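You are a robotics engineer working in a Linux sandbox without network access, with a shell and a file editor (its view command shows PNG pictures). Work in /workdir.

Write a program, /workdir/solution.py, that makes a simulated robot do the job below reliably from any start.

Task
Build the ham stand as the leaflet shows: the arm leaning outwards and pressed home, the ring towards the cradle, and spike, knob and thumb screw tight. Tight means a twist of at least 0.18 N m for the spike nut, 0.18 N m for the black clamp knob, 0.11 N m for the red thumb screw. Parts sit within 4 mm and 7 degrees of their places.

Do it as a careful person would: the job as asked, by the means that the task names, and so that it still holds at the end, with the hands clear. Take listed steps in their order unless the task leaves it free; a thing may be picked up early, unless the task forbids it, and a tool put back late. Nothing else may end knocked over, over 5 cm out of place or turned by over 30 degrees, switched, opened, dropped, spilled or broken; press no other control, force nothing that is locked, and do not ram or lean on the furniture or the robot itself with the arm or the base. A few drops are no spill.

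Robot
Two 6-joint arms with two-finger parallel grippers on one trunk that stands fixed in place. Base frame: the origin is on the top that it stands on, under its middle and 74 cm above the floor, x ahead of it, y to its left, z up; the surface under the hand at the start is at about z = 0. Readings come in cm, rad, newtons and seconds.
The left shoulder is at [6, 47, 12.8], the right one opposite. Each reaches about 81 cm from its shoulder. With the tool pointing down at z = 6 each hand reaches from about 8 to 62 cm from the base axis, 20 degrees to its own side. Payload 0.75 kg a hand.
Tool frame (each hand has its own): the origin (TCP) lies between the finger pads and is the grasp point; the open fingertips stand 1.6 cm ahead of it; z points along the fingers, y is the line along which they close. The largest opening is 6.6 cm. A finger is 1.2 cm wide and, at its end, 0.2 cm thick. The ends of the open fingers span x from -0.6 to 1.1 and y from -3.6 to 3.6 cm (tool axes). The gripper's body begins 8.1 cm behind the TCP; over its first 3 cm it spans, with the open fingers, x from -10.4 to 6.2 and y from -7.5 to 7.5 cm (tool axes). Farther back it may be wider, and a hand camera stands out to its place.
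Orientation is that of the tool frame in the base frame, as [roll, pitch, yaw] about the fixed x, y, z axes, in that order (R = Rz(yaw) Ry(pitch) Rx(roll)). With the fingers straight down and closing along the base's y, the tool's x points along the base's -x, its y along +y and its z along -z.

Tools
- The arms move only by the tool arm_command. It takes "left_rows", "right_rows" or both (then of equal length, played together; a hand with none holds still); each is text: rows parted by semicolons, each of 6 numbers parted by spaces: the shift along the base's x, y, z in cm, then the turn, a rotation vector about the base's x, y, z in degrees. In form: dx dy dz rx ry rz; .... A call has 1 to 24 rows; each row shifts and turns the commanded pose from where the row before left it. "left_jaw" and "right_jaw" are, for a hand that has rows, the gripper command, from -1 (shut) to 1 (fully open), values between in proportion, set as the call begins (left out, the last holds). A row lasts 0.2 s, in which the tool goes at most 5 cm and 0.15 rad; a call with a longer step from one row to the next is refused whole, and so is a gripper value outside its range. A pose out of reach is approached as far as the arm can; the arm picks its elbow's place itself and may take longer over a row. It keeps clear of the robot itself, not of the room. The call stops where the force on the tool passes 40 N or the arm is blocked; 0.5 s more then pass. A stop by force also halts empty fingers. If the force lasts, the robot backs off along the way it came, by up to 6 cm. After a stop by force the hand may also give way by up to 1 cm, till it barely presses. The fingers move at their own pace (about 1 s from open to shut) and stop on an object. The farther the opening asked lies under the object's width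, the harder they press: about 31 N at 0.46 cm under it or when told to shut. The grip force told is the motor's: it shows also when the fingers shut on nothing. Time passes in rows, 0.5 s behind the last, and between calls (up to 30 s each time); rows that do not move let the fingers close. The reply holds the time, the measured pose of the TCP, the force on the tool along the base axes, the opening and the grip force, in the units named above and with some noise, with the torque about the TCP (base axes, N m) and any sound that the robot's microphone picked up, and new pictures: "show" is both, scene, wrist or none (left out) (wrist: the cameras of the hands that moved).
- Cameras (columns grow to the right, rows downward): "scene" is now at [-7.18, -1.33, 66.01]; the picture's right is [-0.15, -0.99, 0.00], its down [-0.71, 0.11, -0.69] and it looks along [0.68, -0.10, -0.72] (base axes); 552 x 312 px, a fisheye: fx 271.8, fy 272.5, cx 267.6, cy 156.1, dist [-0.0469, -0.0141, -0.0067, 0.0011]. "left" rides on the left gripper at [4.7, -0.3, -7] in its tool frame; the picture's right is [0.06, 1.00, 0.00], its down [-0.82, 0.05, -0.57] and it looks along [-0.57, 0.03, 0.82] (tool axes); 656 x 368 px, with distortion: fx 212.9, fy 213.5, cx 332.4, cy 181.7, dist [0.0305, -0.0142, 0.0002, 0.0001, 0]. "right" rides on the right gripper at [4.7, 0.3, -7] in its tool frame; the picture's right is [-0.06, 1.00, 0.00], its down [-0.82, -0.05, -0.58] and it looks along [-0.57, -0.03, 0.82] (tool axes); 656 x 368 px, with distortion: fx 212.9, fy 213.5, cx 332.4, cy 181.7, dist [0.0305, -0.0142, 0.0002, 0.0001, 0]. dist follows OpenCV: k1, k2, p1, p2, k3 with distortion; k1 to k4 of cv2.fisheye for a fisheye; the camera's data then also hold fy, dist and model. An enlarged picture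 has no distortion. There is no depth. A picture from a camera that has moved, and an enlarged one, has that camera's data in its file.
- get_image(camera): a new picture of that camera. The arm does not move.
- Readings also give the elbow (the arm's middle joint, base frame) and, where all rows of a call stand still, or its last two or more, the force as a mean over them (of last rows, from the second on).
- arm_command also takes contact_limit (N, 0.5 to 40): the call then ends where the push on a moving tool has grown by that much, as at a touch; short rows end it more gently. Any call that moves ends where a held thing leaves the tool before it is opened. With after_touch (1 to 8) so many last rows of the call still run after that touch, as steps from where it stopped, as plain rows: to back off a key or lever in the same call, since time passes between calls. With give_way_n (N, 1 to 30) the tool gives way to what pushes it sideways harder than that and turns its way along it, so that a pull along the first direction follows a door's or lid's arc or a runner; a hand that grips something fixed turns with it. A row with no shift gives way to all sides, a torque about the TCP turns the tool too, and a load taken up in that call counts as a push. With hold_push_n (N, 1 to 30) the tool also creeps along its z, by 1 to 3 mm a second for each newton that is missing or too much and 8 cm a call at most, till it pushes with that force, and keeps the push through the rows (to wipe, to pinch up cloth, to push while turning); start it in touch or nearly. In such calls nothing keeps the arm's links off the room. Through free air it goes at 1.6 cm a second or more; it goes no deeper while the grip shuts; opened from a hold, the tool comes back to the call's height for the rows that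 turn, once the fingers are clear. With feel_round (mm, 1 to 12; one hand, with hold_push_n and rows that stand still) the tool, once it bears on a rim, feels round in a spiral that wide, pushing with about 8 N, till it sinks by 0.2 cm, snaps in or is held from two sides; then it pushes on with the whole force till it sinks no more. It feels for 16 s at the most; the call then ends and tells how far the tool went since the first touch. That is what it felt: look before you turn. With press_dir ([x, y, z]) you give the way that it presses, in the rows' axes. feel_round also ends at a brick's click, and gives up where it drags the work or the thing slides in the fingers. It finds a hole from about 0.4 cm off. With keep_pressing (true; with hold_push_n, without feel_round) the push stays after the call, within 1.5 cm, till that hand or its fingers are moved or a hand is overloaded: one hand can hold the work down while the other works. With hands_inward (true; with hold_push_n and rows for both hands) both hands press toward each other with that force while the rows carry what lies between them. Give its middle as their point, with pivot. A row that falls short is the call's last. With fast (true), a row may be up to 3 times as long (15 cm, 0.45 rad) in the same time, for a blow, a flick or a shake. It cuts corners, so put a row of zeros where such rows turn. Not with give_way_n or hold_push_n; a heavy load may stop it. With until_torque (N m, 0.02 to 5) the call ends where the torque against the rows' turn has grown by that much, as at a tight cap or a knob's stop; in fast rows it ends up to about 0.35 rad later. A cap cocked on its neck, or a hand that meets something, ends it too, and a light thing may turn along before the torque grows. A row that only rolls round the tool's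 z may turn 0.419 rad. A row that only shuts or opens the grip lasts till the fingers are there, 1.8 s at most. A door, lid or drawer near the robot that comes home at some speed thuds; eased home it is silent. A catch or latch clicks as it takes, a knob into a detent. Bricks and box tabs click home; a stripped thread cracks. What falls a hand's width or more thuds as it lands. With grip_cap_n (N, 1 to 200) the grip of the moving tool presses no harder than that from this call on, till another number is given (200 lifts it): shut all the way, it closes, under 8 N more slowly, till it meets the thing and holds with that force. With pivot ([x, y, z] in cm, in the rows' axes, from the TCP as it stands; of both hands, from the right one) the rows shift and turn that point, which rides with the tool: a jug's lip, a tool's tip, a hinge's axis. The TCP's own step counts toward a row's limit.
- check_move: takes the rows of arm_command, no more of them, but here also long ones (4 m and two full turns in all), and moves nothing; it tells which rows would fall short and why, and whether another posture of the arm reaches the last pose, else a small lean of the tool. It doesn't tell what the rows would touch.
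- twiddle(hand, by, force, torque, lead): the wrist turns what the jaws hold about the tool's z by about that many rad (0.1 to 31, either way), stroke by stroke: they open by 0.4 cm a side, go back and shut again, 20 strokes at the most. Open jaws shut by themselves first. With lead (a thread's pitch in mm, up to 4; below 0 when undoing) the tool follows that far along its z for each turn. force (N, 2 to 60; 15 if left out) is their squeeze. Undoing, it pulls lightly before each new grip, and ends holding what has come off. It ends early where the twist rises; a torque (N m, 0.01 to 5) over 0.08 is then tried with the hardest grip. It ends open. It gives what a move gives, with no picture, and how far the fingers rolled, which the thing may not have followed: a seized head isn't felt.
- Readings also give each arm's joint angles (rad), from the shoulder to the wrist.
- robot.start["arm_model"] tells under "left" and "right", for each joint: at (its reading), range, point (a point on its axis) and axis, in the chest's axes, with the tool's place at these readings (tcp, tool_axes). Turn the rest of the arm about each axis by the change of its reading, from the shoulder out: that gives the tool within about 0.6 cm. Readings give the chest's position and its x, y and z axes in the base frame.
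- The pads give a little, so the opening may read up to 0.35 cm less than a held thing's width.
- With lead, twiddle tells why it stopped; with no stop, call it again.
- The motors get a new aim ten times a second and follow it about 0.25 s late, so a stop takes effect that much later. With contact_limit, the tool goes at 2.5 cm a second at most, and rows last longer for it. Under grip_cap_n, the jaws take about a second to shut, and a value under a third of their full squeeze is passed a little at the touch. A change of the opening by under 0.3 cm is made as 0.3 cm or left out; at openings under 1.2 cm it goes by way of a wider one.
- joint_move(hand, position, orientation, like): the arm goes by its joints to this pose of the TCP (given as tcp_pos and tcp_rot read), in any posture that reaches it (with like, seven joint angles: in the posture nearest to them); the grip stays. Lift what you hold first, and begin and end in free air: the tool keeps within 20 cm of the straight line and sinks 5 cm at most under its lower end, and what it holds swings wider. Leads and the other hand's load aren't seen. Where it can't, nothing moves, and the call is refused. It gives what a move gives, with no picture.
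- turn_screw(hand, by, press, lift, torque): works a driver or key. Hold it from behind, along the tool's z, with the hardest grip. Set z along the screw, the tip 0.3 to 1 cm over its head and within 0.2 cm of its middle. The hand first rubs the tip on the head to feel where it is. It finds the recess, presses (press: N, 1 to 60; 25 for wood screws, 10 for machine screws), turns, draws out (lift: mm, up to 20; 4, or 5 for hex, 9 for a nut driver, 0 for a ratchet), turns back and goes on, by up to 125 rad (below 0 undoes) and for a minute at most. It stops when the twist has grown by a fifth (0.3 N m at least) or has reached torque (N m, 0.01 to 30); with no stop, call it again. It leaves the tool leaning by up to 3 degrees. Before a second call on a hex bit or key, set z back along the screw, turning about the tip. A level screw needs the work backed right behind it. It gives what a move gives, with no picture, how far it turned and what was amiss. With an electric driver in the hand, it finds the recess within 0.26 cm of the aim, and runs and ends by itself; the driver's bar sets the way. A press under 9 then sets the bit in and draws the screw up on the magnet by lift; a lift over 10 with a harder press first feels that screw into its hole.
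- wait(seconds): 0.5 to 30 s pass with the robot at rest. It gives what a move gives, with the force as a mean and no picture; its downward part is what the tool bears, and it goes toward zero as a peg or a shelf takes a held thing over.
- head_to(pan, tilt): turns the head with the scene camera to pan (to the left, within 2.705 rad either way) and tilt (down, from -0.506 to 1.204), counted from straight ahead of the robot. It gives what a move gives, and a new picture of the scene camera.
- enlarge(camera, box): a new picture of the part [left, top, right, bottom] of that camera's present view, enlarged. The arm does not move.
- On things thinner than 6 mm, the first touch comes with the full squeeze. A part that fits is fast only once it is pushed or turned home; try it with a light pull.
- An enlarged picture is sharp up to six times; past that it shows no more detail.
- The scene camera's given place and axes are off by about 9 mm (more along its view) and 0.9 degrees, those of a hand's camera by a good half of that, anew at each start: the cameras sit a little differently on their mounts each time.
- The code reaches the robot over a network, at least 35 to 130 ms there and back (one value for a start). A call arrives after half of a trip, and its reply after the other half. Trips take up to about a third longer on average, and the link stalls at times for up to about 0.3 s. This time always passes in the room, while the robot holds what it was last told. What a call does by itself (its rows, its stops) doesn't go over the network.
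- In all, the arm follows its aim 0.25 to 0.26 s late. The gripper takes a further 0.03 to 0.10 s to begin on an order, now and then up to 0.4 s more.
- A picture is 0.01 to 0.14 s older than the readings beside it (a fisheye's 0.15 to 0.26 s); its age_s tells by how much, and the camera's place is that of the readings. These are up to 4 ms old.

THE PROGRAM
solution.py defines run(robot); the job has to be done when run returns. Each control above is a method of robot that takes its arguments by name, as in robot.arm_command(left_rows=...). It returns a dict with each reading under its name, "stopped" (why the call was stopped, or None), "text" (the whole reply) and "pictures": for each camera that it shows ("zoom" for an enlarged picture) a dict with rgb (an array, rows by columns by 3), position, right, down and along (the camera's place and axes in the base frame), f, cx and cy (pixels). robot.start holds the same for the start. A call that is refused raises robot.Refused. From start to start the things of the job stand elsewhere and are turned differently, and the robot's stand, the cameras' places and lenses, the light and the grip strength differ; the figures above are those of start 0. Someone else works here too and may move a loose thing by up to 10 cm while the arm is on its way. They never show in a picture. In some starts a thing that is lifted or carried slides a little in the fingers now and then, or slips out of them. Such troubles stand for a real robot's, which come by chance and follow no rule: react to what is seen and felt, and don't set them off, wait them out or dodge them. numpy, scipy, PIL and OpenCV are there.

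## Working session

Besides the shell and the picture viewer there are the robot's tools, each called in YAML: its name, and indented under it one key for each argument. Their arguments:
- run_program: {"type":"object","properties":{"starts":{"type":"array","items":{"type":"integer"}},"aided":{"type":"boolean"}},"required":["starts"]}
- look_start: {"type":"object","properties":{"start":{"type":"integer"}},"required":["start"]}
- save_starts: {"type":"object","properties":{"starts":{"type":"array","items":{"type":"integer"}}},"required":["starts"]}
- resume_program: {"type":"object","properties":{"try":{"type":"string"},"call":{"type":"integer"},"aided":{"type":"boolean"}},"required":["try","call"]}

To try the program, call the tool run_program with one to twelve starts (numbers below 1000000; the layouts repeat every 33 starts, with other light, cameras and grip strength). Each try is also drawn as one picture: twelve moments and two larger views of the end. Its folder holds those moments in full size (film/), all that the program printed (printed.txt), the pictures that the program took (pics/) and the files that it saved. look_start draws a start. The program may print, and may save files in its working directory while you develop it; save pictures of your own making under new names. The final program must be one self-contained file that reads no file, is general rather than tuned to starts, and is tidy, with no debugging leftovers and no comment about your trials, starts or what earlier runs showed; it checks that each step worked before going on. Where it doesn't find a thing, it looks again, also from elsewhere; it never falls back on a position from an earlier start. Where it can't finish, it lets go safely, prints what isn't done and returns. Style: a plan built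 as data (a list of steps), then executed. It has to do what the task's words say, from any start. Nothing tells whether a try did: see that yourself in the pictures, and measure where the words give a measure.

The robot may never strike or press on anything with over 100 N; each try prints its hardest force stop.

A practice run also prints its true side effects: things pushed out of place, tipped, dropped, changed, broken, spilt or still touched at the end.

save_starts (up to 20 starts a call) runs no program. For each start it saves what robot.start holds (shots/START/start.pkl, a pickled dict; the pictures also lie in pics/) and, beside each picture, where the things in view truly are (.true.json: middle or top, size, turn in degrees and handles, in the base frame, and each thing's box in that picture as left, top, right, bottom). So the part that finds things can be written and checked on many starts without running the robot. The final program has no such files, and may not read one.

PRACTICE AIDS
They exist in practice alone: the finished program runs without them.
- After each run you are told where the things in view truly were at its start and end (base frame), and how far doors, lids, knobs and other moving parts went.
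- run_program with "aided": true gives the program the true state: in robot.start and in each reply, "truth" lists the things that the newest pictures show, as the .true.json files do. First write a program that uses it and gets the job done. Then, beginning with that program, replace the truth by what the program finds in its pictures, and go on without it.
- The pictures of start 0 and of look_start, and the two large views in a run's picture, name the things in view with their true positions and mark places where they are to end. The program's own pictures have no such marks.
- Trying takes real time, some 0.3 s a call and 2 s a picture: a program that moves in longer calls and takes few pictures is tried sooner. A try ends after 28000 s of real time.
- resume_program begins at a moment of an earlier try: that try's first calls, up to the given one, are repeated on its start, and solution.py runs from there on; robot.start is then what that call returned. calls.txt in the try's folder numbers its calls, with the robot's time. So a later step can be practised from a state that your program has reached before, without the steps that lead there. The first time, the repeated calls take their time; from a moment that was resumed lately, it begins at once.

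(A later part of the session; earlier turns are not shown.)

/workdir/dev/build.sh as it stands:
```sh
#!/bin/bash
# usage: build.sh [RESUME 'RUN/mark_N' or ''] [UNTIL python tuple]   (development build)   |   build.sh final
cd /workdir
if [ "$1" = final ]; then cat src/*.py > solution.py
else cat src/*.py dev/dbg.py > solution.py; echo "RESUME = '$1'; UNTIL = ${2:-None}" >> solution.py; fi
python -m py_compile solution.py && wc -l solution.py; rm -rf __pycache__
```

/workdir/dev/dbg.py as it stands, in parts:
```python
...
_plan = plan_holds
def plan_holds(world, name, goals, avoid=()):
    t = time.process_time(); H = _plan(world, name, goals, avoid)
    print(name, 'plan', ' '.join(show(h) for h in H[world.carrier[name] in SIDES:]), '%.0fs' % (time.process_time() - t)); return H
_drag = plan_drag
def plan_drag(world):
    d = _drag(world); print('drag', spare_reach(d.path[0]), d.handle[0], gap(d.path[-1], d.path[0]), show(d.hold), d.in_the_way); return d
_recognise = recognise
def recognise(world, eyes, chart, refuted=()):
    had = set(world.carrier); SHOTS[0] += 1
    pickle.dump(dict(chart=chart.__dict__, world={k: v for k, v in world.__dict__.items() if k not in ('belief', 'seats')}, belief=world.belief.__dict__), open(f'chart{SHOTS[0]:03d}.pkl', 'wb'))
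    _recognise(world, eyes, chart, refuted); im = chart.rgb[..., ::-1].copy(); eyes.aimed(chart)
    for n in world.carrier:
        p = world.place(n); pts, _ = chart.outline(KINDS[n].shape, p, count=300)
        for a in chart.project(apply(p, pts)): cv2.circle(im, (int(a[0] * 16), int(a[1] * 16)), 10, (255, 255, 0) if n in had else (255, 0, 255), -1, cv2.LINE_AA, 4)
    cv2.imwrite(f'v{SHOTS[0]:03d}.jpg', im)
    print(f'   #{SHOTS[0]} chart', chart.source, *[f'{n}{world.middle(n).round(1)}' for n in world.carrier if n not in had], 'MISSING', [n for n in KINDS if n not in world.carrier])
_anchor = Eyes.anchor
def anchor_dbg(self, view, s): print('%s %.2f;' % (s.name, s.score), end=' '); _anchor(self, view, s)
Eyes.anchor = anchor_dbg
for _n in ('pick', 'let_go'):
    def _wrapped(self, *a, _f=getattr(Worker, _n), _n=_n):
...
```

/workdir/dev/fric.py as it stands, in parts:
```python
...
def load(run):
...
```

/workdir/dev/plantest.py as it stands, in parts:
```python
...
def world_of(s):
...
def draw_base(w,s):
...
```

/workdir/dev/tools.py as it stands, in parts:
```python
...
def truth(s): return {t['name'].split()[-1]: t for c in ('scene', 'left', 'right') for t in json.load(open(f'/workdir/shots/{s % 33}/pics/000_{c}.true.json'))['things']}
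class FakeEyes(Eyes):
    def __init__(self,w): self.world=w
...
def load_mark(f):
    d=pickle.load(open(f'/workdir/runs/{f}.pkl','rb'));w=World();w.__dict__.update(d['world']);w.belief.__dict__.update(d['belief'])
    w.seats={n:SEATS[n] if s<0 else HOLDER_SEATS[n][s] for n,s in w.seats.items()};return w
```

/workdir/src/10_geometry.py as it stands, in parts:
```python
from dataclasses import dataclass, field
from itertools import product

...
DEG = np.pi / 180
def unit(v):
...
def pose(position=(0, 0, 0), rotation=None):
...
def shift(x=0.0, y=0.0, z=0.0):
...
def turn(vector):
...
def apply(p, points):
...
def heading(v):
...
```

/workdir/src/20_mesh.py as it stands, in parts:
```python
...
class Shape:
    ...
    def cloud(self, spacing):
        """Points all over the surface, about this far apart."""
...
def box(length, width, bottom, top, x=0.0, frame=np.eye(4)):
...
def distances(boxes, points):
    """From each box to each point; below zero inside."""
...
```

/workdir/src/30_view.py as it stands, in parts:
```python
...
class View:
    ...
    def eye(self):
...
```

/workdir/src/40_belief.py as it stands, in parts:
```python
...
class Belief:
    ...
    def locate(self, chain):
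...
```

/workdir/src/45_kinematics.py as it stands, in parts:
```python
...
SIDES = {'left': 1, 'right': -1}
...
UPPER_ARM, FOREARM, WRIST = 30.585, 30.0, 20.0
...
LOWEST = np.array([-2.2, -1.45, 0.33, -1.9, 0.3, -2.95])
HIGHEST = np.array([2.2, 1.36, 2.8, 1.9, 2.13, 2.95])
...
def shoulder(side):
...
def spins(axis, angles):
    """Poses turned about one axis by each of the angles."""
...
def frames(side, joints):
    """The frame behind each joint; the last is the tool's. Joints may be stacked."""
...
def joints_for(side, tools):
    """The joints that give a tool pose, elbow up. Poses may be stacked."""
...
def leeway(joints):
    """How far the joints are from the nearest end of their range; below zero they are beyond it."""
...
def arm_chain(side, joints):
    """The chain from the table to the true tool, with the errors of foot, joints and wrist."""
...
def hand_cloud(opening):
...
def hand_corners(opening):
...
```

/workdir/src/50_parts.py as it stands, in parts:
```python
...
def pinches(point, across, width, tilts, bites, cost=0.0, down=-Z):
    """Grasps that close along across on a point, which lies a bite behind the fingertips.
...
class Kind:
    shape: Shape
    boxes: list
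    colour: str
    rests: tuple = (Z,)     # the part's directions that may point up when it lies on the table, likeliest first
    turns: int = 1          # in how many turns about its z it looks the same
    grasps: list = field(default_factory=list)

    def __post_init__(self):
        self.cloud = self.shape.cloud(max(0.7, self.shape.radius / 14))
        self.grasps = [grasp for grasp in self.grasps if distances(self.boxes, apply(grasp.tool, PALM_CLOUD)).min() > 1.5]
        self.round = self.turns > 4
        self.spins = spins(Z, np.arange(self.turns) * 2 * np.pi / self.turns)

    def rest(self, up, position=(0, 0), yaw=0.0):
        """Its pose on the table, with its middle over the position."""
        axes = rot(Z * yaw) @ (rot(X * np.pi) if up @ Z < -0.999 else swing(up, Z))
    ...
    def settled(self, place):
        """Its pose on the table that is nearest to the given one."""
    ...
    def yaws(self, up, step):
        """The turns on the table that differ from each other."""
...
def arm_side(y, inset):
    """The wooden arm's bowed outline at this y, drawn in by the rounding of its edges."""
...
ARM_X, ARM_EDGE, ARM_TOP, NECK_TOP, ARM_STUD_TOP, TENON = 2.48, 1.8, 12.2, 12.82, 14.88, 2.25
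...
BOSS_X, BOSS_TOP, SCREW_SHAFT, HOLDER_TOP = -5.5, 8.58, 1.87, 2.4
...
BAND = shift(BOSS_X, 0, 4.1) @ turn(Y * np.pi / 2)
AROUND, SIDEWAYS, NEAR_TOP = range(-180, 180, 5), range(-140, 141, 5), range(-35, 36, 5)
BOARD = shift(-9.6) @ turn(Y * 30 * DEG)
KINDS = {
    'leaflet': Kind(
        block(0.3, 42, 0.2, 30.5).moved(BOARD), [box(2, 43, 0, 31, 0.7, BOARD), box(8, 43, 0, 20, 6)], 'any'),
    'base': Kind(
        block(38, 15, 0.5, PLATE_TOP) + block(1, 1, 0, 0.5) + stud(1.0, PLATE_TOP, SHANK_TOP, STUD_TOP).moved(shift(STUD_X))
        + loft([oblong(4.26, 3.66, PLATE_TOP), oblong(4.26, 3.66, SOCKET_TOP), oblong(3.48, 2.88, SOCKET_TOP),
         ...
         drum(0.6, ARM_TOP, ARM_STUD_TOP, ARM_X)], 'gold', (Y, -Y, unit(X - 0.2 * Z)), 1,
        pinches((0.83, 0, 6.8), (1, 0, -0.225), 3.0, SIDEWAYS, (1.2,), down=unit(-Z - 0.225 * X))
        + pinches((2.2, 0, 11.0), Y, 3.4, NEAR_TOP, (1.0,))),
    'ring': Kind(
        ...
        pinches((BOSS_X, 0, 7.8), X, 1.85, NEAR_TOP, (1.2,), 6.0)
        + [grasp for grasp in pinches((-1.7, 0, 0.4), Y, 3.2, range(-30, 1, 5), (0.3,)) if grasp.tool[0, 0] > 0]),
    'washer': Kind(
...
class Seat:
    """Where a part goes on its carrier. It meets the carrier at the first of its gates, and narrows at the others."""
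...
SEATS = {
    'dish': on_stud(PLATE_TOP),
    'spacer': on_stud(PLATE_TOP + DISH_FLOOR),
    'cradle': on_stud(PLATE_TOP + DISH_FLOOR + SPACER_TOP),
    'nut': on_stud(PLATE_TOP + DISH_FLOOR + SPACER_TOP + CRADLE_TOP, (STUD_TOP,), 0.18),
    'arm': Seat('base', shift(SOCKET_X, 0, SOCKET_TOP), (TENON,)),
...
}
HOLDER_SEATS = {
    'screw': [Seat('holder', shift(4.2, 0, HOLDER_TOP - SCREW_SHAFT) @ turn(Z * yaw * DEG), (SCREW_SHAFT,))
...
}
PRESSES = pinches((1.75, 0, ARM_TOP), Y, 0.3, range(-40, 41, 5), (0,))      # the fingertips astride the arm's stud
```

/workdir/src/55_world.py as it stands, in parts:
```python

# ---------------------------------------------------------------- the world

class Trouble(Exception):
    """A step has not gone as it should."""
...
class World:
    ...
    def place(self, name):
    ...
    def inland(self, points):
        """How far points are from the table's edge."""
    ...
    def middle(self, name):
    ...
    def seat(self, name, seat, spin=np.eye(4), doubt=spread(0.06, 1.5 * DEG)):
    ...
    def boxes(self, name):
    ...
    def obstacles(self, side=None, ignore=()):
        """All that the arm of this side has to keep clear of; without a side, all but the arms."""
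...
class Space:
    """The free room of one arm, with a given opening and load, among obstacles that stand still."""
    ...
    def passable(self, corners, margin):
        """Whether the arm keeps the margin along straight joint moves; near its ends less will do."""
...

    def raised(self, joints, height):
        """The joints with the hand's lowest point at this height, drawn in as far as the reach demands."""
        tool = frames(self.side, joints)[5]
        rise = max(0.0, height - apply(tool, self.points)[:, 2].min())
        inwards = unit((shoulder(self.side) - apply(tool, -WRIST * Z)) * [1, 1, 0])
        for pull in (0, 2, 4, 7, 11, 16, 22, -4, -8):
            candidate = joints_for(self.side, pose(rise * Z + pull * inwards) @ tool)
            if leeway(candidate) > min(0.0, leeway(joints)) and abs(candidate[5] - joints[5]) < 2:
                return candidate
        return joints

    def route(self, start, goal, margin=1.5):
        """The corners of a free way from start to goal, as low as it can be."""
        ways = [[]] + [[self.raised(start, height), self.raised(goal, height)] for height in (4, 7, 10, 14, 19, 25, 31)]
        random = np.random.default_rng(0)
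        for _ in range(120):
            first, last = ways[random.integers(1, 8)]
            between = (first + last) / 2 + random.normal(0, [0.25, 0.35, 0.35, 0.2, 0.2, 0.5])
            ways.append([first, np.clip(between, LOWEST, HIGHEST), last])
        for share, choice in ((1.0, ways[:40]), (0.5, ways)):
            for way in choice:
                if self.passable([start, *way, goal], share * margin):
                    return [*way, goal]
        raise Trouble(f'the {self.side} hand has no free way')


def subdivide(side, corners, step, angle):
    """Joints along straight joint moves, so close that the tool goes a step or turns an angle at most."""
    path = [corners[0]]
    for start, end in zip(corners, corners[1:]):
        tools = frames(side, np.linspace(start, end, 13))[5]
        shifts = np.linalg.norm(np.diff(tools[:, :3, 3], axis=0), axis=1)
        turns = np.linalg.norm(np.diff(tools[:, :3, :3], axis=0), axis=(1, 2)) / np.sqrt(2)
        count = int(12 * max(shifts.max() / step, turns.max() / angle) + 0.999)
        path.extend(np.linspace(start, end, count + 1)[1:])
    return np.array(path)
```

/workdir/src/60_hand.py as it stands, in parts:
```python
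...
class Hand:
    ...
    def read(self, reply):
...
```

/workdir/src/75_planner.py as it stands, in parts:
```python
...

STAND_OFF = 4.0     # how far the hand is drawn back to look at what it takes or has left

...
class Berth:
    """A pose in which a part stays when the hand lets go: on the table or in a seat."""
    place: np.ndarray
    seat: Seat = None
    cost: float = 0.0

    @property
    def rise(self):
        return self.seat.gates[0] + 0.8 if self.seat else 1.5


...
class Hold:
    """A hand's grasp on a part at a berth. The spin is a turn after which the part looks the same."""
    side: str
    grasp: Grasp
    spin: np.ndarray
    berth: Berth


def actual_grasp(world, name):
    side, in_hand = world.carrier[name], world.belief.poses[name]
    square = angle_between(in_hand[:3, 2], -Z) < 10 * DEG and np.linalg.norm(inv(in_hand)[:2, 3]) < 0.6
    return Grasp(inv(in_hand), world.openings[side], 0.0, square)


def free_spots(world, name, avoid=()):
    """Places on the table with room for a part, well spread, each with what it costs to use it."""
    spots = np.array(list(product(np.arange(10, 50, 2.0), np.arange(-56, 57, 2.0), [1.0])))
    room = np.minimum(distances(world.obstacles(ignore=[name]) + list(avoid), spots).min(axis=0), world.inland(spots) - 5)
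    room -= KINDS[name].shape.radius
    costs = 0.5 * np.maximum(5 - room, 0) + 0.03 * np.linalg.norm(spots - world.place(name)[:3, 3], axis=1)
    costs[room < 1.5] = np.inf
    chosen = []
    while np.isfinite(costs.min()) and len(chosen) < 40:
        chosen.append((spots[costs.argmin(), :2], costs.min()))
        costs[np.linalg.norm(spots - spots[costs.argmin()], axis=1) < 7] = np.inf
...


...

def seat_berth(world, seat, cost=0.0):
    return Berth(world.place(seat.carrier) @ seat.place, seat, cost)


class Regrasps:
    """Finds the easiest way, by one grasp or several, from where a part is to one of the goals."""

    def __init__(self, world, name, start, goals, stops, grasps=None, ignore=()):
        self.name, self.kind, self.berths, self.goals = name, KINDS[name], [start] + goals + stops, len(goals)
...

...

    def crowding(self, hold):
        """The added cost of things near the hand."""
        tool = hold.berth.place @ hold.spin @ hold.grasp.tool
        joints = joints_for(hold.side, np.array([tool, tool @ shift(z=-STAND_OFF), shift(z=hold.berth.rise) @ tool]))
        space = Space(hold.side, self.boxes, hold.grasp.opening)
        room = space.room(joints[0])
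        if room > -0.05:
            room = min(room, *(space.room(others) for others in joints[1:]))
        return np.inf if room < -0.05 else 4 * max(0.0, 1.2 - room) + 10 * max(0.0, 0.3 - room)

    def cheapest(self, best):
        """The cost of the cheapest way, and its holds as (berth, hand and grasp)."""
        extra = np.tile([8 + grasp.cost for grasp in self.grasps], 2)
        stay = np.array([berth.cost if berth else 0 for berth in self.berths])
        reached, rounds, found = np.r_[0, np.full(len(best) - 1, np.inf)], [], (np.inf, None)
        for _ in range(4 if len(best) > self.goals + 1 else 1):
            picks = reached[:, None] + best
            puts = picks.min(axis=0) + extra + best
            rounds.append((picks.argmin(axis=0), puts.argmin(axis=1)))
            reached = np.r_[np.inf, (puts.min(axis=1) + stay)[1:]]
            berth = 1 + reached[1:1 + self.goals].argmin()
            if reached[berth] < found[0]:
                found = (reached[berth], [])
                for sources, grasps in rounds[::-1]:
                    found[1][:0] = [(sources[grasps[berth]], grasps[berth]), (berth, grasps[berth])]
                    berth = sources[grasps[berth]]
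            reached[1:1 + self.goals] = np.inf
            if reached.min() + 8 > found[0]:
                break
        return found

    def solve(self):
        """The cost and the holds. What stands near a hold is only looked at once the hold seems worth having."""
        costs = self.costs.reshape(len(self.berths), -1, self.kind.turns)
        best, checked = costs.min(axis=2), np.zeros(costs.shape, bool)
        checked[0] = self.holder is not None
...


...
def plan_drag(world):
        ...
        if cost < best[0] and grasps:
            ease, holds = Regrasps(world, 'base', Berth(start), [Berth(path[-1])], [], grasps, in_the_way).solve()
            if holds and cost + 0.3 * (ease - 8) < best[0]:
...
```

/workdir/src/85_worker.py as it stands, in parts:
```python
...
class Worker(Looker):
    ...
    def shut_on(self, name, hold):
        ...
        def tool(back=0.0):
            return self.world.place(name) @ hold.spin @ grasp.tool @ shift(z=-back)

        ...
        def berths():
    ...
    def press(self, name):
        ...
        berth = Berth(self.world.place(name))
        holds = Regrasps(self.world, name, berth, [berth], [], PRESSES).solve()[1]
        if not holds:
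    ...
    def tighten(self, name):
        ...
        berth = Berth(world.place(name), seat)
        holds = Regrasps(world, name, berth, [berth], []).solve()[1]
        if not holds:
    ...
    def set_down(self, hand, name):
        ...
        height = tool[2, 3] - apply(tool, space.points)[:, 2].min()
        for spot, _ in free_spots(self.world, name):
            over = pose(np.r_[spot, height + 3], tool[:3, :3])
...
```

View /workdir/tmp/a.png

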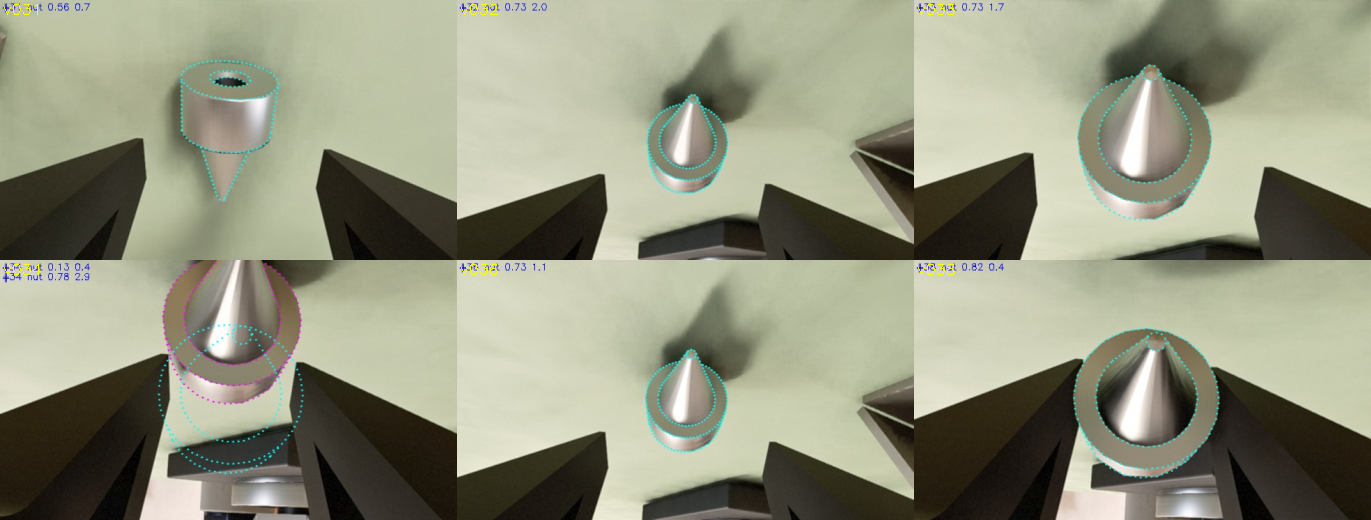

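```bash
cd /workdir && grep -A22 'screw through gate 1.87 \[0.06' runs/025_start8/printed.txt | grep -v mark | cut -c1-110 | head -14; cat > tmp/t.py <<'E'
__name__='x';exec(open('/workdir/dev/plantest.py').read())
for s in (10,16,21,32):
    w=world_of(s);draw_base(w,s)
    for n in ('dish','spacer','cradle','nut'): w.seat(n,SEATS[n])
    print('  base',w.place('base')[:2,3],heading(w.place('base')[:3,0])/DEG,'arm',w.middle('arm')[:2],'axis',w.place('arm')[:3,2].round(2),{n:w.middle(n)[:2].round() for n in ('holder','leaflet','ring','knob','washer','screw')})
    R=Regrasps(w,'arm',Berth(w.place('arm')),[seat_berth(w,SEATS['arm'])],[])
    for b in (0,1):
        for i,side in enumerate(SIDES):
            ok=np.flatnonzero(np.isfinite(R.costs[b,i,:,0]));fr=[g for g in ok if np.isfinite(R.crowding(Hold(side,R.grasps[g],np.eye(4),R.berths[b])))]
            print('   berth',b,side,len(ok),len(fr))
E
python tmp/t.py; python dev/lay.py | head -33 | cut -c1-52 | paste - - 
```

```text
   screw through gate 1.87 [0.06 0.12 1.45] axis [ 0.4 -0.2] yaw -134.9 F [8.4, 15.5, 10.6] op 3.28
   #88 right screw sup 0.58 surp 1.4 d [-0.03 -0.04 -0.15] [-2.2  1.1 -0.5]
   #89 right screw sup 0.55 surp 3.8 d [ 0.11  0.14 -0.47] [ 1.7 -1.8  0.7]
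   #89 right screw WARY sup 0.55 surp 1.4 d [ 0.12  0.15 -0.46] [ 1.8 -1.9  0.7]
  stroke 3.06 h 0.94 T 0.04 op 3.31 3.35 False
  stroke 3.14 h 0.88 T -0.00 op 3.31 3.35 False
  stroke 3.14 h 0.82 T 0.00 op 3.31 3.35 False
  stroke 3.14 h 0.76 T 0.04 op 3.35 3.35 False
   #90 right screw sup 0.60 surp 3.2 d [ 0.14  0.14 -0.32] [ 1.8 -0.6 -0.7]
   #90 right screw WARY sup 0.60 surp 1.2 d [ 0.14  0.15 -0.31] [ 2.  -0.7 -0.8]
  stroke 3.13 h 0.59 T 0.08 op 3.31 3.35 False
  stroke 3.14 h 0.53 T -0.01 op 3.31 3.35 False
  stroke 3.15 h 0.47 T 0.05 op 3.31 3.35 False
  stroke 3.13 h 0.41 T -0.01 op 3.31 3.35 False
10 ok [2.4 6.7 5.7]
  base [25.6  5.3] 143.0 arm [ 20.2 -37.8] axis [ 0.09 -1.    0.  ] {'holder': array([ 44., -25.]), 'leaflet': array([59.,  4.]), 'ring': array([ 22., -21.]), 'knob': array([ 42., -34.]), 'washer': array([ 48., -41.]), 'screw': array([ 31., -15.])}
   berth 0 left 0 0
   berth 0 right 37 31
   berth 1 left 56 44
   berth 1 right 14 0
16 ok [ 9.1 13.4  6.7]
  base [24.1  7.4] 78.0 arm [ 40.7 -18.8] axis [1.   0.05 0.  ] {'holder': array([ 44., -25.]), 'leaflet': array([63., -1.]), 'ring': array([ 23., -21.]), 'knob': array([42.,  1.]), 'washer': array([ 24., -37.]), 'screw': array([46., -6.])}
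   berth 0 left 0 0
   berth 0 right 31 0
   berth 1 left 54 54
   berth 1 right 0 0
21 [ 5.  -0.9 -1.9] drag 13.5 [-4. -6.] -9 r(41,-12 t0) [] 1s 21 ok [3.6 5.1 3.1]
  base [ 23.711 -13.443] -19.00465832674369 arm [ 32.7 -45.6] axis [ 0.54 -0.84  0.  ] {'holder': array([ 40., -40.]), 'leaflet': array([58., -6.]), 'ring': array([ 54., -41.]), 'knob': array([ 23., -28.]), 'washer': array([ 17., -59.]), 'screw': array([ 44., -30.])}
   berth 0 left 0 0
   berth 0 right 37 0
   berth 1 left 0 0
   berth 1 right 44 44
32 [12.1  2.3 -4.7] drag 13.5 [-8. -6.] -10 r(36,-8 t0) ['ring', 'washer'] 4s ring 2 washer 2 32 ok [9.9 9.9 2.2]
  base [30.337 -1.178] -99.95943471899405 arm [ 61.5 -22. ] axis [ 0.26 -0.97  0.  ] {'holder': array([ 44., -25.]), 'leaflet': array([65., 10.]), 'ring': array([ 28., -36.]), 'knob': array([ 17., -28.]), 'washer': array([14., -2.]), 'screw': array([ 52., -33.])}
   berth 0 left 0 0
   berth 0 right 0 0
   berth 1 left 0 0
   berth 1 right 58 58
 0 yaw  -90 stud [31 12] 43/64 sock [ 31 -14] 66/41 	 1 yaw  -90 stud [36 -3] 58/53 sock [ 36 -29] 82/35 
 2 yaw   98 stud [36 -7] 62/50 sock [33 19] 39/71 | 	 3 yaw   96 stud [ 45 -16] 74/50 sock [42 10] 52/67 
 4 yaw  -90 stud [36  7] 50/62 sock [ 36 -19] 72/41 	 5 yaw  -85 stud [34  1] 54/55 sock [ 36 -25] 78/37 
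 6 yaw   93 stud [27 -4] 55/48 sock [26 22] 32/72 | 	 7 yaw  -90 stud [36 -3] 58/53 sock [ 36 -29] 82/35 
 8 yaw  -90 stud [26 12] 40/62 sock [ 26 -14] 64/39 	 9 yaw  -91 stud [34 19] 40/72 sock [34 -7] 61/49 | 
10 yaw  143 stud [35 -2] 57/54 sock [14 14] 34/61 | 	11 yaw  -90 stud [36 -3] 58/53 sock [ 36 -29] 82/35 
12 yaw   32 stud [17 -6] 54/43 sock [39  8] 51/64 | 	13 yaw  -90 stud [31  7] 47/60 sock [ 31 -19] 71/38 
14 yaw  -25 stud [18 -1] 49/48 sock [ 41 -12] 69/50 	15 yaw  -90 stud [36  7] 50/62 sock [ 36 -19] 72/41 
16 yaw   78 stud [22 -4] 54/45 sock [27 21] 33/71 | 	17 yaw    0 stud [19 -2] 51/47 sock [45 -2] 63/59 | 
18 yaw  -90 stud [36 12] 46/66 sock [ 36 -14] 68/45 	19 yaw   79 stud [33 -9] 62/47 sock [38 17] 44/72 | 
20 yaw  -90 stud [26 17] 36/67 sock [26 -9] 59/43 | 	21 yaw  -10 stud [15 -7] 55/41 sock [ 41 -12] 69/50 
22 yaw  -33 stud [20 11] 38/60 sock [41 -3] 61/56 | 	23 yaw -165 stud [39 -1] 58/56 sock [14 -8] 56/40 | 
24 yaw  -90 stud [26 17] 36/67 sock [26 -9] 59/43 | 	25 yaw  -90 stud [36  7] 50/62 sock [ 36 -19] 72/41 
26 yaw  145 stud [ 36 -19] 72/41 sock [15 -4] 52/44 	27 yaw   26 stud [ 17 -11] 60/37 sock [41  0] 59/58 
28 yaw  -95 stud [22  9] 41/59 sock [ 20 -17] 65/34 	29 yaw  -90 stud [26 17] 36/67 sock [26 -9] 59/43 | 
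30 yaw    0 stud [ 20 -12] 61/37 sock [ 46 -12] 71/5	31 yaw  -90 stud [36 17] 42/71 sock [36 -9] 64/48 | 
32 yaw  -90 stud [36 17] 42/71 sock [36 -9] 64/48 | 	
```

```bash
cd /workdir && cat > tmp/t.py <<'E'
exec(open('/workdir/dev/tools.py').read())
L=pickle.load(open('runs/025_start18/log.pkl','rb'))
for m in (51,329,429):
    w=load_mark(f'025_start18/mark_{m}');print(m,w.middle('leaflet'),heading(w.place('leaflet')[:3,0])/DEG,w.place('leaflet')[:3,3],w.middle('holder'))
B=w.boxes('leaflet');out=[]
for e in L:
    for q in np.linspace(e['q0'],e['q'],6)[1:]:
        t=w.belief.locate(arm_chain(e['side'],q));P=hand_cloud(e['op']);d=distances(B,apply(t,P)).min(0);out.append((d.min().round(1),e['n'],e['side'],t[:3,3].round(),P[d.argmin()].round(1),e['held'],e['w'][:3].round()))
seen=set()
for o in sorted(out,key=lambda o:o[0]):
    if o[1] not in seen and len(seen)<8: seen.add(o[1]);print(*o)
print(truth(18)['leaflet'],truth(8)['leaflet']);w=load_mark('025_start8/mark_143');print(w.middle('leaflet'),heading(w.place('leaflet')[:3,0])/DEG)
E
python tmp/t.py; grep mark runs/025_start18/printed.txt | tr '\n' ';' | sed 's/== mark//g'; grep 'mark.*screw' runs/025_start8/printed.txt
```

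```text
51 [67.696  1.535 13.039] -3.8398782307928134 [69.753  1.341 -0.233] [ 44.67  -30.583   1.22 ]
329 [67.692  1.245 13.026] -3.7845294189768017 [69.761  1.038 -0.244] [ 44.713 -30.881   1.224]
429 [67.561  1.307 12.992] -3.942677831842225 [69.655  1.074 -0.274] [ 44.597 -30.779   1.217]
1.7 339 right [ 50. -17.   2.] [-4.8  7.5 -8.3] None [1. 1. 4.]
1.7 340 right [ 50. -17.   2.] [-4.8  7.5 -8.3] None [-2. -1.  4.]
1.8 341 right [ 50. -17.   2.] [-6.4  7.5 -9.1] arm [ 1.  0. -9.]
1.9 338 right [ 50. -17.   3.] [-4.8  7.5 -8.3] None [4. 1. 4.]
2.3 336 right [ 50. -17.   4.] [-4.8  7.5 -8.3] None [ 2. -1.  4.]
2.4 343 right [ 49. -17.   5.] [-6.4  7.5 -9.1] arm [20. 10. -1.]
2.8 87 left [56. 26.  3.] [-10.    0.  -10.8] None [-6.  3.  2.]
2.8 88 left [56. 26.  3.] [-10.    0.  -10.8] None [-7.  3.  4.]
{'name': 'leaflet', 'centre': [66.8, 2.0, 13.3], 'size': [42.0, 19.3, 26.5], 'yaw': -92.0, 'tilt': 0, 'foot_top_z': [0.0, 26.5], 'box': [333, 213, 598, 412]} {'name': 'leaflet', 'centre': [56.1, 2.2, 13.3], 'size': [42.0, 19.3, 26.5], 'yaw': -90.0, 'tilt': 0, 'foot_top_z': [0.0, 26.5], 'box': [332, 143, 588, 366]}
[55.777  1.283 13.132] 2.183103627385787
 13: begin calibrate left; 31: begin calibrate right; 51: begin find_all; 51: begin draw_base; 72: begin fit dish; 90: pick dish; 111: let_go dish; 111: begin fit spacer; 124: pick spacer; 142: let_go spacer; 142: begin fit cradle; 155: pick cradle; 173: let_go cradle; 173: begin fit nut; 187: pick nut; 196: let_go nut; 206: pick nut; 215: let_go nut; 231: pick nut; 242: let_go nut; 242: begin tighten nut; 329: begin fit arm; 342: pick arm; 356: let_go arm; 356: begin press arm; 366: begin fit ring; 380: pick ring; 396: let_go ring; 396: begin fit washer; 412: pick washer; 429: let_go washer; 429: begin fit knob;== mark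 632: begin fit screw
== mark 645: pick screw
== mark 657: let_go screw
== mark 671: pick screw
== mark 689: let_go screw
== mark 689: begin tighten screw
```

```bash
cd /workdir && cat > dev/ed.py <<'E'
def sub(f,*pairs):
    p='/workdir/'+(f if '/' in f else __import__('glob').glob(f'/workdir/src/{f}*')[0][9:]);s=open(p).read()
    for a,b in zip(pairs[::2],pairs[1::2]):
        assert s.count(a)==1,(s.count(a),a)
        s=s.replace(a,b)
    open(p,'w').write(s)
def between(f,a,b,new):
    """replaces from marker a up to (not including) marker b"""
    p='/workdir/'+(f if '/' in f else __import__('glob').glob(f'/workdir/src/{f}*')[0][9:]);s=open(p).read()
    assert s.count(a)==1,(s.count(a),a);i=s.index(a);j=s.index(b,i+1) if b else len(s)
    open(p,'w').write(s[:i]+new+s[j:])
E
python - <<'E'
exec(open('/workdir/dev/ed.py').read())
between('55','    def raised(self','def subdivide','''    def ascent(self, joints, height, drift=np.zeros(3)):
        """Corners that lift the hand's lowest point to this height, drawn in as far as the reach demands."""
        tool = frames(self.side, joints)[5]
        rise = max(0.0, height - apply(tool, self.points)[:, 2].min())
        inwards = unit((shoulder(self.side) - apply(tool, -WRIST * Z)) * [1, 1, 0])
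        shares = np.linspace(0, 1, int(rise / 5.8) + 2)[1:]
        for pull in (0, 2, 4, 7, 11, 16, 22, -4, -8):
            corners = joints_for(self.side, np.array([pose(share * rise * (Z + drift) + share ** 2 * pull * inwards) @ tool
                                                      for share in shares]))
            if (leeway(corners).min() > min(0.0, leeway(joints)) - 0.01
                    and np.abs(np.diff(corners, axis=0, prepend=[joints])).max() < 1.5):
                return list(corners)
        return [joints]

    def route(self, start, goal, margin=1.5):
        """The corners of a free way from start to goal, as low as it can be."""
        heights, random = (4, 7, 10, 14, 19, 25, 31), np.random.default_rng(0)
        ways = [[]] + [self.ascent(start, height) + self.ascent(goal, height)[::-1] for height in heights]
        for index in range(160):
            height = random.choice(heights[2:])
            up, down = (self.ascent(end, height, random.normal(0, 0.3, 3) * [1, 1, 0]) for end in (start, goal))
            between = (up[-1] + down[-1]) / 2 + random.normal(0, [0.25, 0.35, 0.35, 0.2, 0.2, 0.5])
            ways.append(up + [np.clip(between, LOWEST, HIGHEST)] * (index % 2) + down[::-1])
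        for share, choice in ((1.0, ways[:60]), (0.5, ways), (0.1, ways)):
            for way in choice:
                if self.passable([start, *way, goal], share * margin):
                    return [*way, goal]
        raise Trouble(f'the {self.side} hand has no free way')


''')
sub('55','''        heights, random = (4, 7, 10, 14, 19, 25, 31), np.random.default_rng(0)
        ways = [[]] + [self.ascent(start, height) + self.ascent(goal, height)[::-1] for height in heights]
        for index in range(160):
            height = random.choice(heights[2:])
            up, down = (self.ascent(end, height, random.normal(0, 0.3, 3) * [1, 1, 0]) for end in (start, goal))
            between = (up[-1] + down[-1]) / 2 + random.normal(0, [0.25, 0.35, 0.35, 0.2, 0.2, 0.5])
            ways.append(up + [np.clip(between, LOWEST, HIGHEST)] * (index % 2) + down[::-1])
        for share, choice in ((1.0, ways[:60]), (0.5, ways), (0.1, ways)):
            for way in choice:
''','''        for share, count in ((1.0, 60), (0.5, 160), (0.1, 160)):
            for way in islice(self.ways(start, goal), count):
''','''    def route(self''','''    def ways(self, start, goal):
        """Corners to try between start and goal: none, then ever higher ones, then detours chosen by chance."""
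        heights, random = (4, 7, 10, 14, 19, 25, 31), np.random.default_rng(0)
        yield []
        for height in heights:
            yield self.ascent(start, height) + self.ascent(goal, height)[::-1]
        while True:
            height = random.choice(heights[2:])
            up, down = (self.ascent(end, height, random.normal(0, 0.3, 3) * [1, 1, 0]) for end in (start, goal))
            between = (up[-1] + down[-1]) / 2 + random.normal(0, [0.25, 0.35, 0.35, 0.2, 0.2, 0.5])
            yield up + [np.clip(between, LOWEST, HIGHEST)] * random.integers(2) + down[::-1]

    def route(self''')
sub('10','from itertools import product','from itertools import islice, product')
# parts
sub('50','''    grasps: list = field(default_factory=list)
''','''    grasps: list = field(default_factory=list)
    leans: tuple = ()       # by how many degrees it may be taken askew, so that it tips up as the fingers shut
''','''        self.round = self.turns > 4
''','''        self.hull = self.shape.cloud(self.shape.radius / 2.5)
        self.round = self.turns > 4
''',
'''        pinches((0.83, 0, 6.8), (1, 0, -0.225), 3.0, SIDEWAYS, (1.2,), down=unit(-Z - 0.225 * X))
        + pinches((2.2, 0, 11.0), Y, 3.4, NEAR_TOP, (1.0,))),''','''        [grasp for x, z, slope, width, tilts, bites, cost in (
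            (0.83, 6.8, 0.225, 3.0, SIDEWAYS, (1.2, 0.7), 0), (0.31, 3.7, 0.136, 3.35, COARSE, (0.9,), 4),
            (1.79, 10.2, 0.315, 3.12, COARSE, (0.9,), 4), (0, -1.05, 0, 3.0, COARSE, (0.7,), 12))
         for grasp in pinches((x, 0, z), X - slope * Z, width, tilts, bites, cost, unit(-Z - slope * X))]
        + pinches((2.2, 0, 11.0), Y, 3.4, NEAR_TOP, (1.0,)), (-20, -10, 10, 20)),''',
'''(0.3,)) if grasp.tool[0, 0] > 0]),''','''(0.3,)) if grasp.tool[0, 0] > 0], (-15, 15)),''',
'''AROUND, SIDEWAYS, NEAR_TOP = range(-180, 180, 5), range(-140, 141, 5), range(-35, 36, 5)''',
'''AROUND, SIDEWAYS, COARSE, NEAR_TOP = range(-180, 180, 5), range(-140, 141, 5), range(-140, 141, 10), range(-35, 36, 5)''',
'''[box(2, 43, 0, 31, 0.7, BOARD), box(8, 43, 0, 20, 6)]''','''[box(3, 44, 0, 31.5, 0.2, BOARD), box(8, 43, 0, 20, 6)]''')
between('50','HOLDER_SEATS = {','PRESSES =','''LODGINGS = {        # where a part can be stood to be taken anew
    'screw': [Seat(carrier, shift(x, 0, top - depth) @ turn(Z * yaw * DEG), (depth,)) for yaw in range(0, 180, 15)
              for carrier, x, top, depth in (('holder', 4.2, HOLDER_TOP, SCREW_SHAFT), ('ring', BOSS_X, BOSS_TOP, 0.75))],
    'arm': [Seat('holder', shift(-2.5, 0, HOLDER_TOP) @ turn(Z * yaw), (TENON,)) for yaw in (0, np.pi)],
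}
''')
# planner
sub('75','''    cost: float = 0.0

    @property
    def rise''','''    cost: float = 0.0
    lean: float = 0.0       # how far the hand leans to one finger's side

    @property
    def rise''','''    berth: Berth

''','''    berth: Berth

    def tool(self, place):
        """The tool's pose when the part has this one."""
        return place @ self.spin @ self.grasp.tool @ askew(self.berth.lean)


def askew(lean):
    return shift(z=0.6) @ turn(X * lean) @ shift(z=-0.6)

''')
between('75','def free_spots','def seat_berth','''def room_on_table(world, boxes, points):
    """How far points are from the boxes, and from the strip along the table's edge."""
    return np.minimum(distances(boxes, points).min(axis=0), world.inland(points) - 5)


def free_spots(world, name, avoid=(), radius=None):
    """Well spread places on the table with room for a part, or for a disc of this radius."""
    spots = np.array(list(product(np.arange(6, 52, 2.0), np.arange(-56, 57, 2.0), [1.0])))
    room = room_on_table(world, world.obstacles(ignore=[name]) + list(avoid), spots) - (radius or KINDS[name].shape.radius)
    costs = 0.5 * np.maximum(5 - room, 0) + 0.03 * np.linalg.norm(spots - world.place(name)[:3, 3], axis=1)
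    costs[room < 1.5] = np.inf
    chosen = []
    while np.isfinite(costs.min()) and len(chosen) < 48:
        chosen.append(spots[costs.argmin(), :2])
        costs[np.linalg.norm(spots - spots[costs.argmin()], axis=1) < 7] = np.inf
    return chosen


def table_berths(world, name, ups, avoid=()):
    kind, boxes, berths = KINDS[name], world.obstacles(ignore=[name]) + list(avoid), []
    for spot, up in product(free_spots(world, name, avoid, min(kind.shape.radius, 4.0)), ups):
        for yaw in kind.yaws(up, np.pi / 6):
            place = kind.rest(up, spot, yaw)
            room = room_on_table(world, boxes, apply(place, kind.hull)).min()
            cost = 0.5 * max(5 - room, 0) + 0.03 * np.linalg.norm(spot - world.place(name)[:2, 3])
            berths += [Berth(place, None, cost + 3 * (kind.round and abs(up[2]) < 0.9))] * int(room > 1.5)
    return berths


''')
between('75','    def __init__(self, world, name, start, goals','    def crowding','''    def __init__(self, world, name, starts, goals, stops=(), grasps=None, ignore=()):
        """Without starts, the part starts in the hand that holds it."""
        self.kind, self.holder = KINDS[name], None if starts else world.carrier[name]
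        self.berths, self.starts = (starts or [None]) + goals + list(stops), len(starts) or 1
        self.goals = slice(self.starts, self.starts + len(goals))
        self.grasps = (grasps or self.kind.grasps) + ([] if starts else [actual_grasp(world, name)])
        self.tools = self.kind.spins[None] @ np.array([grasp.tool for grasp in self.grasps])[:, None]
        self.boxes, self.over_table = world.obstacles(ignore=[name, *ignore]), {}
        self.costs = np.array([self.ease(berth) for berth in self.berths], np.float32)
        if self.holder:
            self.costs[0, list(SIDES).index(self.holder), -1] = 0

    def ease(self, berth):
        """For each hand, grasp and spin: how awkward the arm's posture is at this berth."""
        costs = np.full((2, *self.tools.shape[:2]), np.inf)
        if berth is None:
            return costs
        level, tools = (*berth.place[2].round(3), berth.lean), self.tools @ askew(berth.lean) if berth.lean else self.tools
        if level not in self.over_table:
            heights = berth.place[2] @ tools
            corners = np.array([np.pad(hand_corners(grasp.opening), ((0, 0), (0, 1)), constant_values=1)
                                for grasp in self.grasps])
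            lowest = heights @ corners.transpose(0, 2, 1) - 0.4 * (corners[:, None, :, 2] < -5)
            self.over_table[level] = (lowest.min(axis=2) > 0.02) & (heights[..., 2] < -0.3)
        usable = self.over_table[level]
        if berth.seat and berth.seat.torque:
            usable = usable & np.array([grasp.square for grasp in self.grasps])[:, None]
        tools = berth.place @ tools[usable]
        tilt = np.arccos(np.clip(-tools[:, 2, 2], -1, 1))
        for index, side in enumerate(SIDES):
            if np.linalg.norm(berth.place[:3, 3] - shoulder(side)) < 88:
                joints = joints_for(side, np.array([tools, shift(z=berth.rise) @ tools, tools @ shift(z=-STAND_OFF)]))
                spare = (leeway(joints) + [[0], [0], [0.08]]).min(axis=0)
                cost = 12 * np.maximum(0.3 - spare, 0) + 2 * tilt ** 2 + 0.1 * joints[0, :, 5] ** 2 + joints[0, :, 3] ** 2
                costs[index][usable] = np.where(spare > 0.02, cost, np.inf)
        return costs

''')
between('75','    def crowding','    def solve','''    def crowding(self, hold):
        """The added cost of things near the hand, and over it."""
        tool = hold.tool(hold.berth.place)
        back = tool @ shift(z=-STAND_OFF)
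        joints = joints_for(hold.side, np.array([tool, back, shift(z=hold.berth.rise) @ tool, shift(z=8) @ back]))
        space, room = Space(hold.side, self.boxes, hold.grasp.opening), 3.0
        for posture in joints[:3]:
            room = min(room, space.room(posture))
            if room < -0.05:
                return np.inf
        return 4 * max(0.0, 1.2 - room) + 10 * max(0.0, 0.3 - room) + 2 * np.clip(1.2 - space.room(joints[3]), 0, 3)

    def cheapest(self, best):
        """The cost of the cheapest way, and its holds as (berth, hand and grasp)."""
        extra = np.tile([8 + grasp.cost for grasp in self.grasps], 2)
        stay = np.array([berth.cost if berth else 0 for berth in self.berths])
        starting = np.arange(len(best)) < self.starts
        reached, rounds, found = np.where(starting, stay, np.inf), [], (np.inf, None)
        for _ in range(4):
            picks = reached[:, None] + best
            puts = picks.min(axis=0) + extra + best
            rounds.append((picks.argmin(axis=0), puts.argmin(axis=1)))
            reached = np.where(starting, np.inf, puts.min(axis=1) + stay)
            berth = self.starts + reached[self.goals].argmin()
            if reached[berth] < found[0]:
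                found = (reached[berth], [])
                for sources, grasps in rounds[::-1]:
                    found[1][:0] = [(sources[grasps[berth]], grasps[berth]), (berth, grasps[berth])]
                    berth = sources[grasps[berth]]
            reached[self.goals] = np.inf
            if reached.min() + 8 >= found[0]:
                break
        return found

''')
between('75','def plan_holds','# ------','''def plan_holds(world, name, goals, avoid=()):
    """The holds that bring a part to one of the goals: where it is taken, where it is put, and so on."""
    kind, carrier, place = KINDS[name], world.carrier[name], world.place(name)
    starts = [] if carrier in SIDES else [Berth(place, world.seats.get(name))]
    if carrier is None:
        starts += [Berth(place, None, 2 + 0.3 * abs(lean), lean * DEG) for lean in kind.leans]
    lodgings = [seat_berth(world, seat, 0 if seat.carrier == 'holder' else BOSS_COST) for seat in LODGINGS.get(name, [])
                if seat.carrier in world.carrier and (seat.carrier == 'holder' or 'knob' in world.seats)]
    as_it_lies = kind.settled(place)[2, :3]
    likely = [up for up in kind.rests if max(up @ as_it_lies, up @ Z, up @ kind.rests[0]) > 0.99]
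    cost, holds = Regrasps(world, name, starts, goals).solve() if goals else (np.inf, [])
    for ups, enough in ((likely, 19), (kind.rests, np.inf)):
        if goals and cost >= enough:
            cost, holds = Regrasps(world, name, starts, goals, table_berths(world, name, ups, avoid) + lodgings).solve()
    if not holds:
        raise Trouble(f'no hand can bring the {name} to its place')
    return holds


''')
sub('75',"STAND_OFF = 4.0 ","BOSS_COST = -6\nSTAND_OFF = 4.0 ","Regrasps(world, 'base', Berth(start), [Berth(path[-1])], [], grasps, in_the_way)","Regrasps(world, 'base', [Berth(start)], [Berth(path[-1])], [], grasps, in_the_way)")
sub('85',"return self.world.place(name) @ hold.spin @ grasp.tool @ shift(z=-back)","return hold.tool(self.world.place(name)) @ shift(z=-back)",
"Regrasps(self.world, name, berth, [berth], [], PRESSES)","Regrasps(self.world, name, [berth], [berth], grasps=PRESSES)",
"Regrasps(world, name, berth, [berth], [])","Regrasps(world, name, [berth], [berth])","for spot, _ in free_spots(self.world, name):","for spot in free_spots(self.world, name):")
E
sed -i 's/HOLDER_SEATS/LODGINGS/g' dev/*.py; python - <<'E'
exec(open('/workdir/dev/tools.py').read())
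a=arm_side(0,0);b,f=a[:11],a[11:][::-1]
for z in (3.7,6.8,10.2):
    g=lambda c,z:np.interp(z,c[:,2],c[:,0]);sl=((g(b,z+.6)+g(f,z+.6))-(g(b,z-.6)+g(f,z-.6)))/2.4;print(z,(g(b,z)+g(f,z))/2,sl,(g(f,z)-g(b,z))/np.hypot(1,sl))
print({n:(len(k.grasps),len(k.hull)) for n,k in KINDS.items()})
for n in SEATS: print(n,sorted(round(min(np.linalg.norm(np.array(truth(s)[n]['centre'][:2])-shoulder(d)[:2]) for d in SIDES)) for s in range(33))[-5:])
E
sed -i 's/BOSS_COST = -6/BOSS_COST = 10/' src/75*; python dev/plantest.py dav 10 16 21 32 2 | cut -c1-150 | grep -v 'dish\|spacer\|cradle'
```

```text
3.7 0.30547409836065564 0.13690928961748627 3.324939801846388
6.8 0.8688262295081968 0.2234579234972675 3.0315808748906186
10.2 1.790975737704918 0.31911693989070994 3.125815659876518
{'leaflet': (0, 25), 'base': (152, 18), 'holder': (0, 30), 'dish': (60, 41), 'spacer': (228, 72), 'cradle': (60, 27), 'nut': (228, 33), 'arm': (314, 11), 'ring': (30, 29), 'washer': (228, 72), 'knob': (144, 86), 'screw': (432, 23)}
dish [53, 54, 56, 56, 57]
spacer [52, 52, 54, 55, 58]
cradle [41, 43, 47, 47, 49]
nut [54, 56, 57, 63, 63]
arm [54, 54, 56, 61, 61]
ring [41, 41, 46, 46, 48]
washer [55, 57, 59, 60, 61]
knob [50, 50, 52, 53, 58]
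screw [49, 49, 52, 56, 57]
10 ok [2.4 6.7 5.7]
 nut l(32,35 t40) l(33,36 t50) l(32,36 t0) l(b 34,-1 t0)
 arm r(21,-42 t50) r(h 45,-25 t43) r(h 46,-25 t56) r(10,-11 t35) l(10,-11 t40) l(b 14,14 t51)
 ring r(20,-18 t35) r(a 17,12 t35)
 washer r(48,-41 t0) r(10,-10 t0) l(10,-10 t5) l(a 13,15 t5)
 knob r(42,-34 t0) r(10,-10 t0) l(10,-10 t0) l(a 13,15 t0)
 screw r(31,-14 t7) r(20,-27 t7) r(20,-26 t48) r(r 17,11 t55) l(r 17,12 t0) l(r 17,12 t0)
 30s
16 ok [ 9.1 13.4  6.7]
 nut l(43,38 t40) l(35,38 t50) l(34,38 t0) l(b 22,-3 t0)
 arm r(45,-18 t0) r(11,-16 t0) l(10,-20 t40) l(b 27,22 t51)
 ring r(23,-24 t10) r(10,10 t10) l(10,10 t0) l(a 26,18 t0)
 washer r(24,-37 t0) r(10,8 t0) l(10,8 t5) l(a 27,23 t5)
 knob r(42,1 t15) r(10,12 t15) l(10,12 t0) l(a 27,23 t0)
 screw r(46,-4 t7) r(31,-40 t7) r(32,-40 t43) r(r 26,16 t60) l(r 26,18 t0) l(r 26,18 t0)
 33s
21 [ 5.  -0.9 -1.9] drag 13.5 [-4. -6.] -9 r(41,-12 t0) [] 1s 21 ok [3.6 5.1 3.1]
 nut l(16,25 t50) l(15,8 t40) r(14,8 t0) r(b 13,-10 t0)
 arm r(36,-49 t50) r(h 44,-40 t43) r(h 44,-40 t0) r(b 39,-19 t0)
 ring r(51,-40 t0) r(a 34,-17 t0)
 washer r(18,-59 t5) r(a 39,-19 t5)
 knob r(23,-28 t0) r(a 39,-19 t0)
 screw r(43,-31 t33) r(h 36,-41 t70) r(h 35,-40 t0) r(r 34,-17 t0)
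 16s
32 [12.1  2.3 -4.7] drag 13.5 [-8. -6.] -10 r(36,-8 t0) ['ring', 'washer'] 4s ring 2 washer 2 32 ok [9.9 9.9 2.2]
 nut l(27,41 t40) l(29,42 t50) l(28,42 t0) l(b 32,10 t0)
 arm r(62,-23 t35) r(b 29,-16 t56)
 ring r(30,-34 t5) r(a 28,-11 t5)
 washer r(14,-2 t0) r(a 28,-17 t0)
 knob r(17,-28 t0) r(a 28,-17 t0)
 screw r(51,-31 t33) r(h 41,-26 t70) r(h 40,-25 t0) r(r 29,-12 t0)
 24s
2 ok [5.1 9.7 2.4]
 nut l(7,18 t40) l(9,10 t50) r(8,10 t0) r(b 36,-6 t0)
 arm r(8,-23 t5) r(14,-17 t5) l(14,-17 t35) l(b 32,19 t56)
 ring r(31,-39 t15) r(13,12 t15) l(13,12 t5) l(a 33,15 t5)
 washer l(13,-7 t0) l(a 32,21 t0)
 knob l(15,1 t0) l(a 32,21 t0)
 screw r(26,-28 t43) r(r 33,14 t60) l(r 33,15 t0) l(r 33,15 t0)
 14s
```

```bash
cd /workdir && sed -i 's/self.shape.cloud(self.shape.radius \/ 2.5)/self.shape.cloud(max(1.0, self.shape.radius \/ 4))/; s/(0.83, 6.8, 0.225, 3.0,/(0.87, 6.8, 0.225, 3.0,/' src/50* && dev/build.sh 025_start8/mark_645 && sed -i 's/^BOSS_COST = 10/BOSS_COST = -7/' solution.py && sed -n 644,647p runs/025_start8/calls.txt | cut -c1-100
```

```text
2276 solution.py
644 1073.2 s arm_command
645 1073.3 s enlarge
646 1078.8 s arm_command
647 1082.5 s arm_command
```

resume_program:
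  try: "025_start8"
  call: 645

```text
start 8: the program ran to its end; ended at 1395 s after 153 calls; force stops 0; side effects: none; picture: runs/026_start8/film.png
truly, at the start (base frame, cm): slate stand base middle [26.0, 0.0, 3.3], turned -90.0 degrees; steel drip dish middle [32.9, 30.2, 1.0], turned -88.0 degrees; black spacer middle [31.7, 44.1, 1.0], turned 86.0 degrees; steel ham cradle middle [0.5, 19.5, 2.1], turned 37.0 degrees; hoof ring middle [22.2, -48.4, 4.3], turned -127.0 degrees; thick brass washer middle [12.1, -24.3, 0.5], turned 120.0 degrees; spike nut middle [46.6, 27.5, 1.3], turned -82.0 degrees; wooden stand arm middle [39.1, -10.6, 1.7], turned 164.0 degrees; black clamp knob middle [47.1, -32.0, 1.4], turned -60.0 degrees; red thumb screw middle [44.8, -23.8, 0.9], turned -158.0 degrees; leaflet middle [56.1, 2.2, 13.3], turned -90.0 degrees; small parts holder middle [34.5, -30.0, 1.2], turned 180.0 degrees
truly, at the end (base frame, cm): slate stand base middle [26.0, 0.0, 3.3], turned -90.0 degrees; steel drip dish middle [26.0, 11.1, 3.3], turned -130.0 degrees; black spacer middle [26.0, 11.1, 3.7], turned 14.0 degrees; steel ham cradle middle [26.0, 10.9, 6.8], turned 90.0 degrees; hoof ring middle [26.2, -13.4, 21.1], turned -93.0 degrees; thick brass washer middle [26.0, -16.0, 18.1], turned 78.0 degrees; spike nut middle [26.0, 11.0, 7.5], turned 112.0 degrees; wooden stand arm middle [26.0, -14.6, 10.9], turned -90.0 degrees; black clamp knob middle [26.0, -16.0, 20.0], turned -115.0 degrees; red thumb screw middle [26.3, -10.3, 25.5], turned -17.0 degrees; small parts holder middle [34.5, -30.0, 1.2], turned 180.0 degrees
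up 0.88 surp 1.2 d [ 0.27 -0.1  -0.26] [0.4 0.8 0.1]
inspect washer there [-0.04  0.    0.03 -0.44  1.96  0.04]
   #94 scene knob sup 0.69 surp 1.6 d [ 0.22 -0.13 -0.29] [ 0.9  0.6 -0.1]
inspect knob there [ 0.01  0.03  0.01  0.42 -0.88 33.74]
   #94 scene screw sup 0.64 surp 1.9 d [-0.41  0.17  0.6 ] [-0.2  0.3  0.3]
inspect screw there [-0.01 -0.08  0.06 -0.44 -0.1  74.85]
......................................................................................................................................................................................................................................................................................................................................................................................................................................................................................................................................................................................................................................................................................................................................................................................................................................................................................................................................................................................................................................................................................................................................................................................................................................................................................................................................................................................................................................................................................................................................................................................................................................................................................................................................................................................................................................................................................................................................................................................................................................................................................................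..............................................................................
calls 798 real 378 s
```

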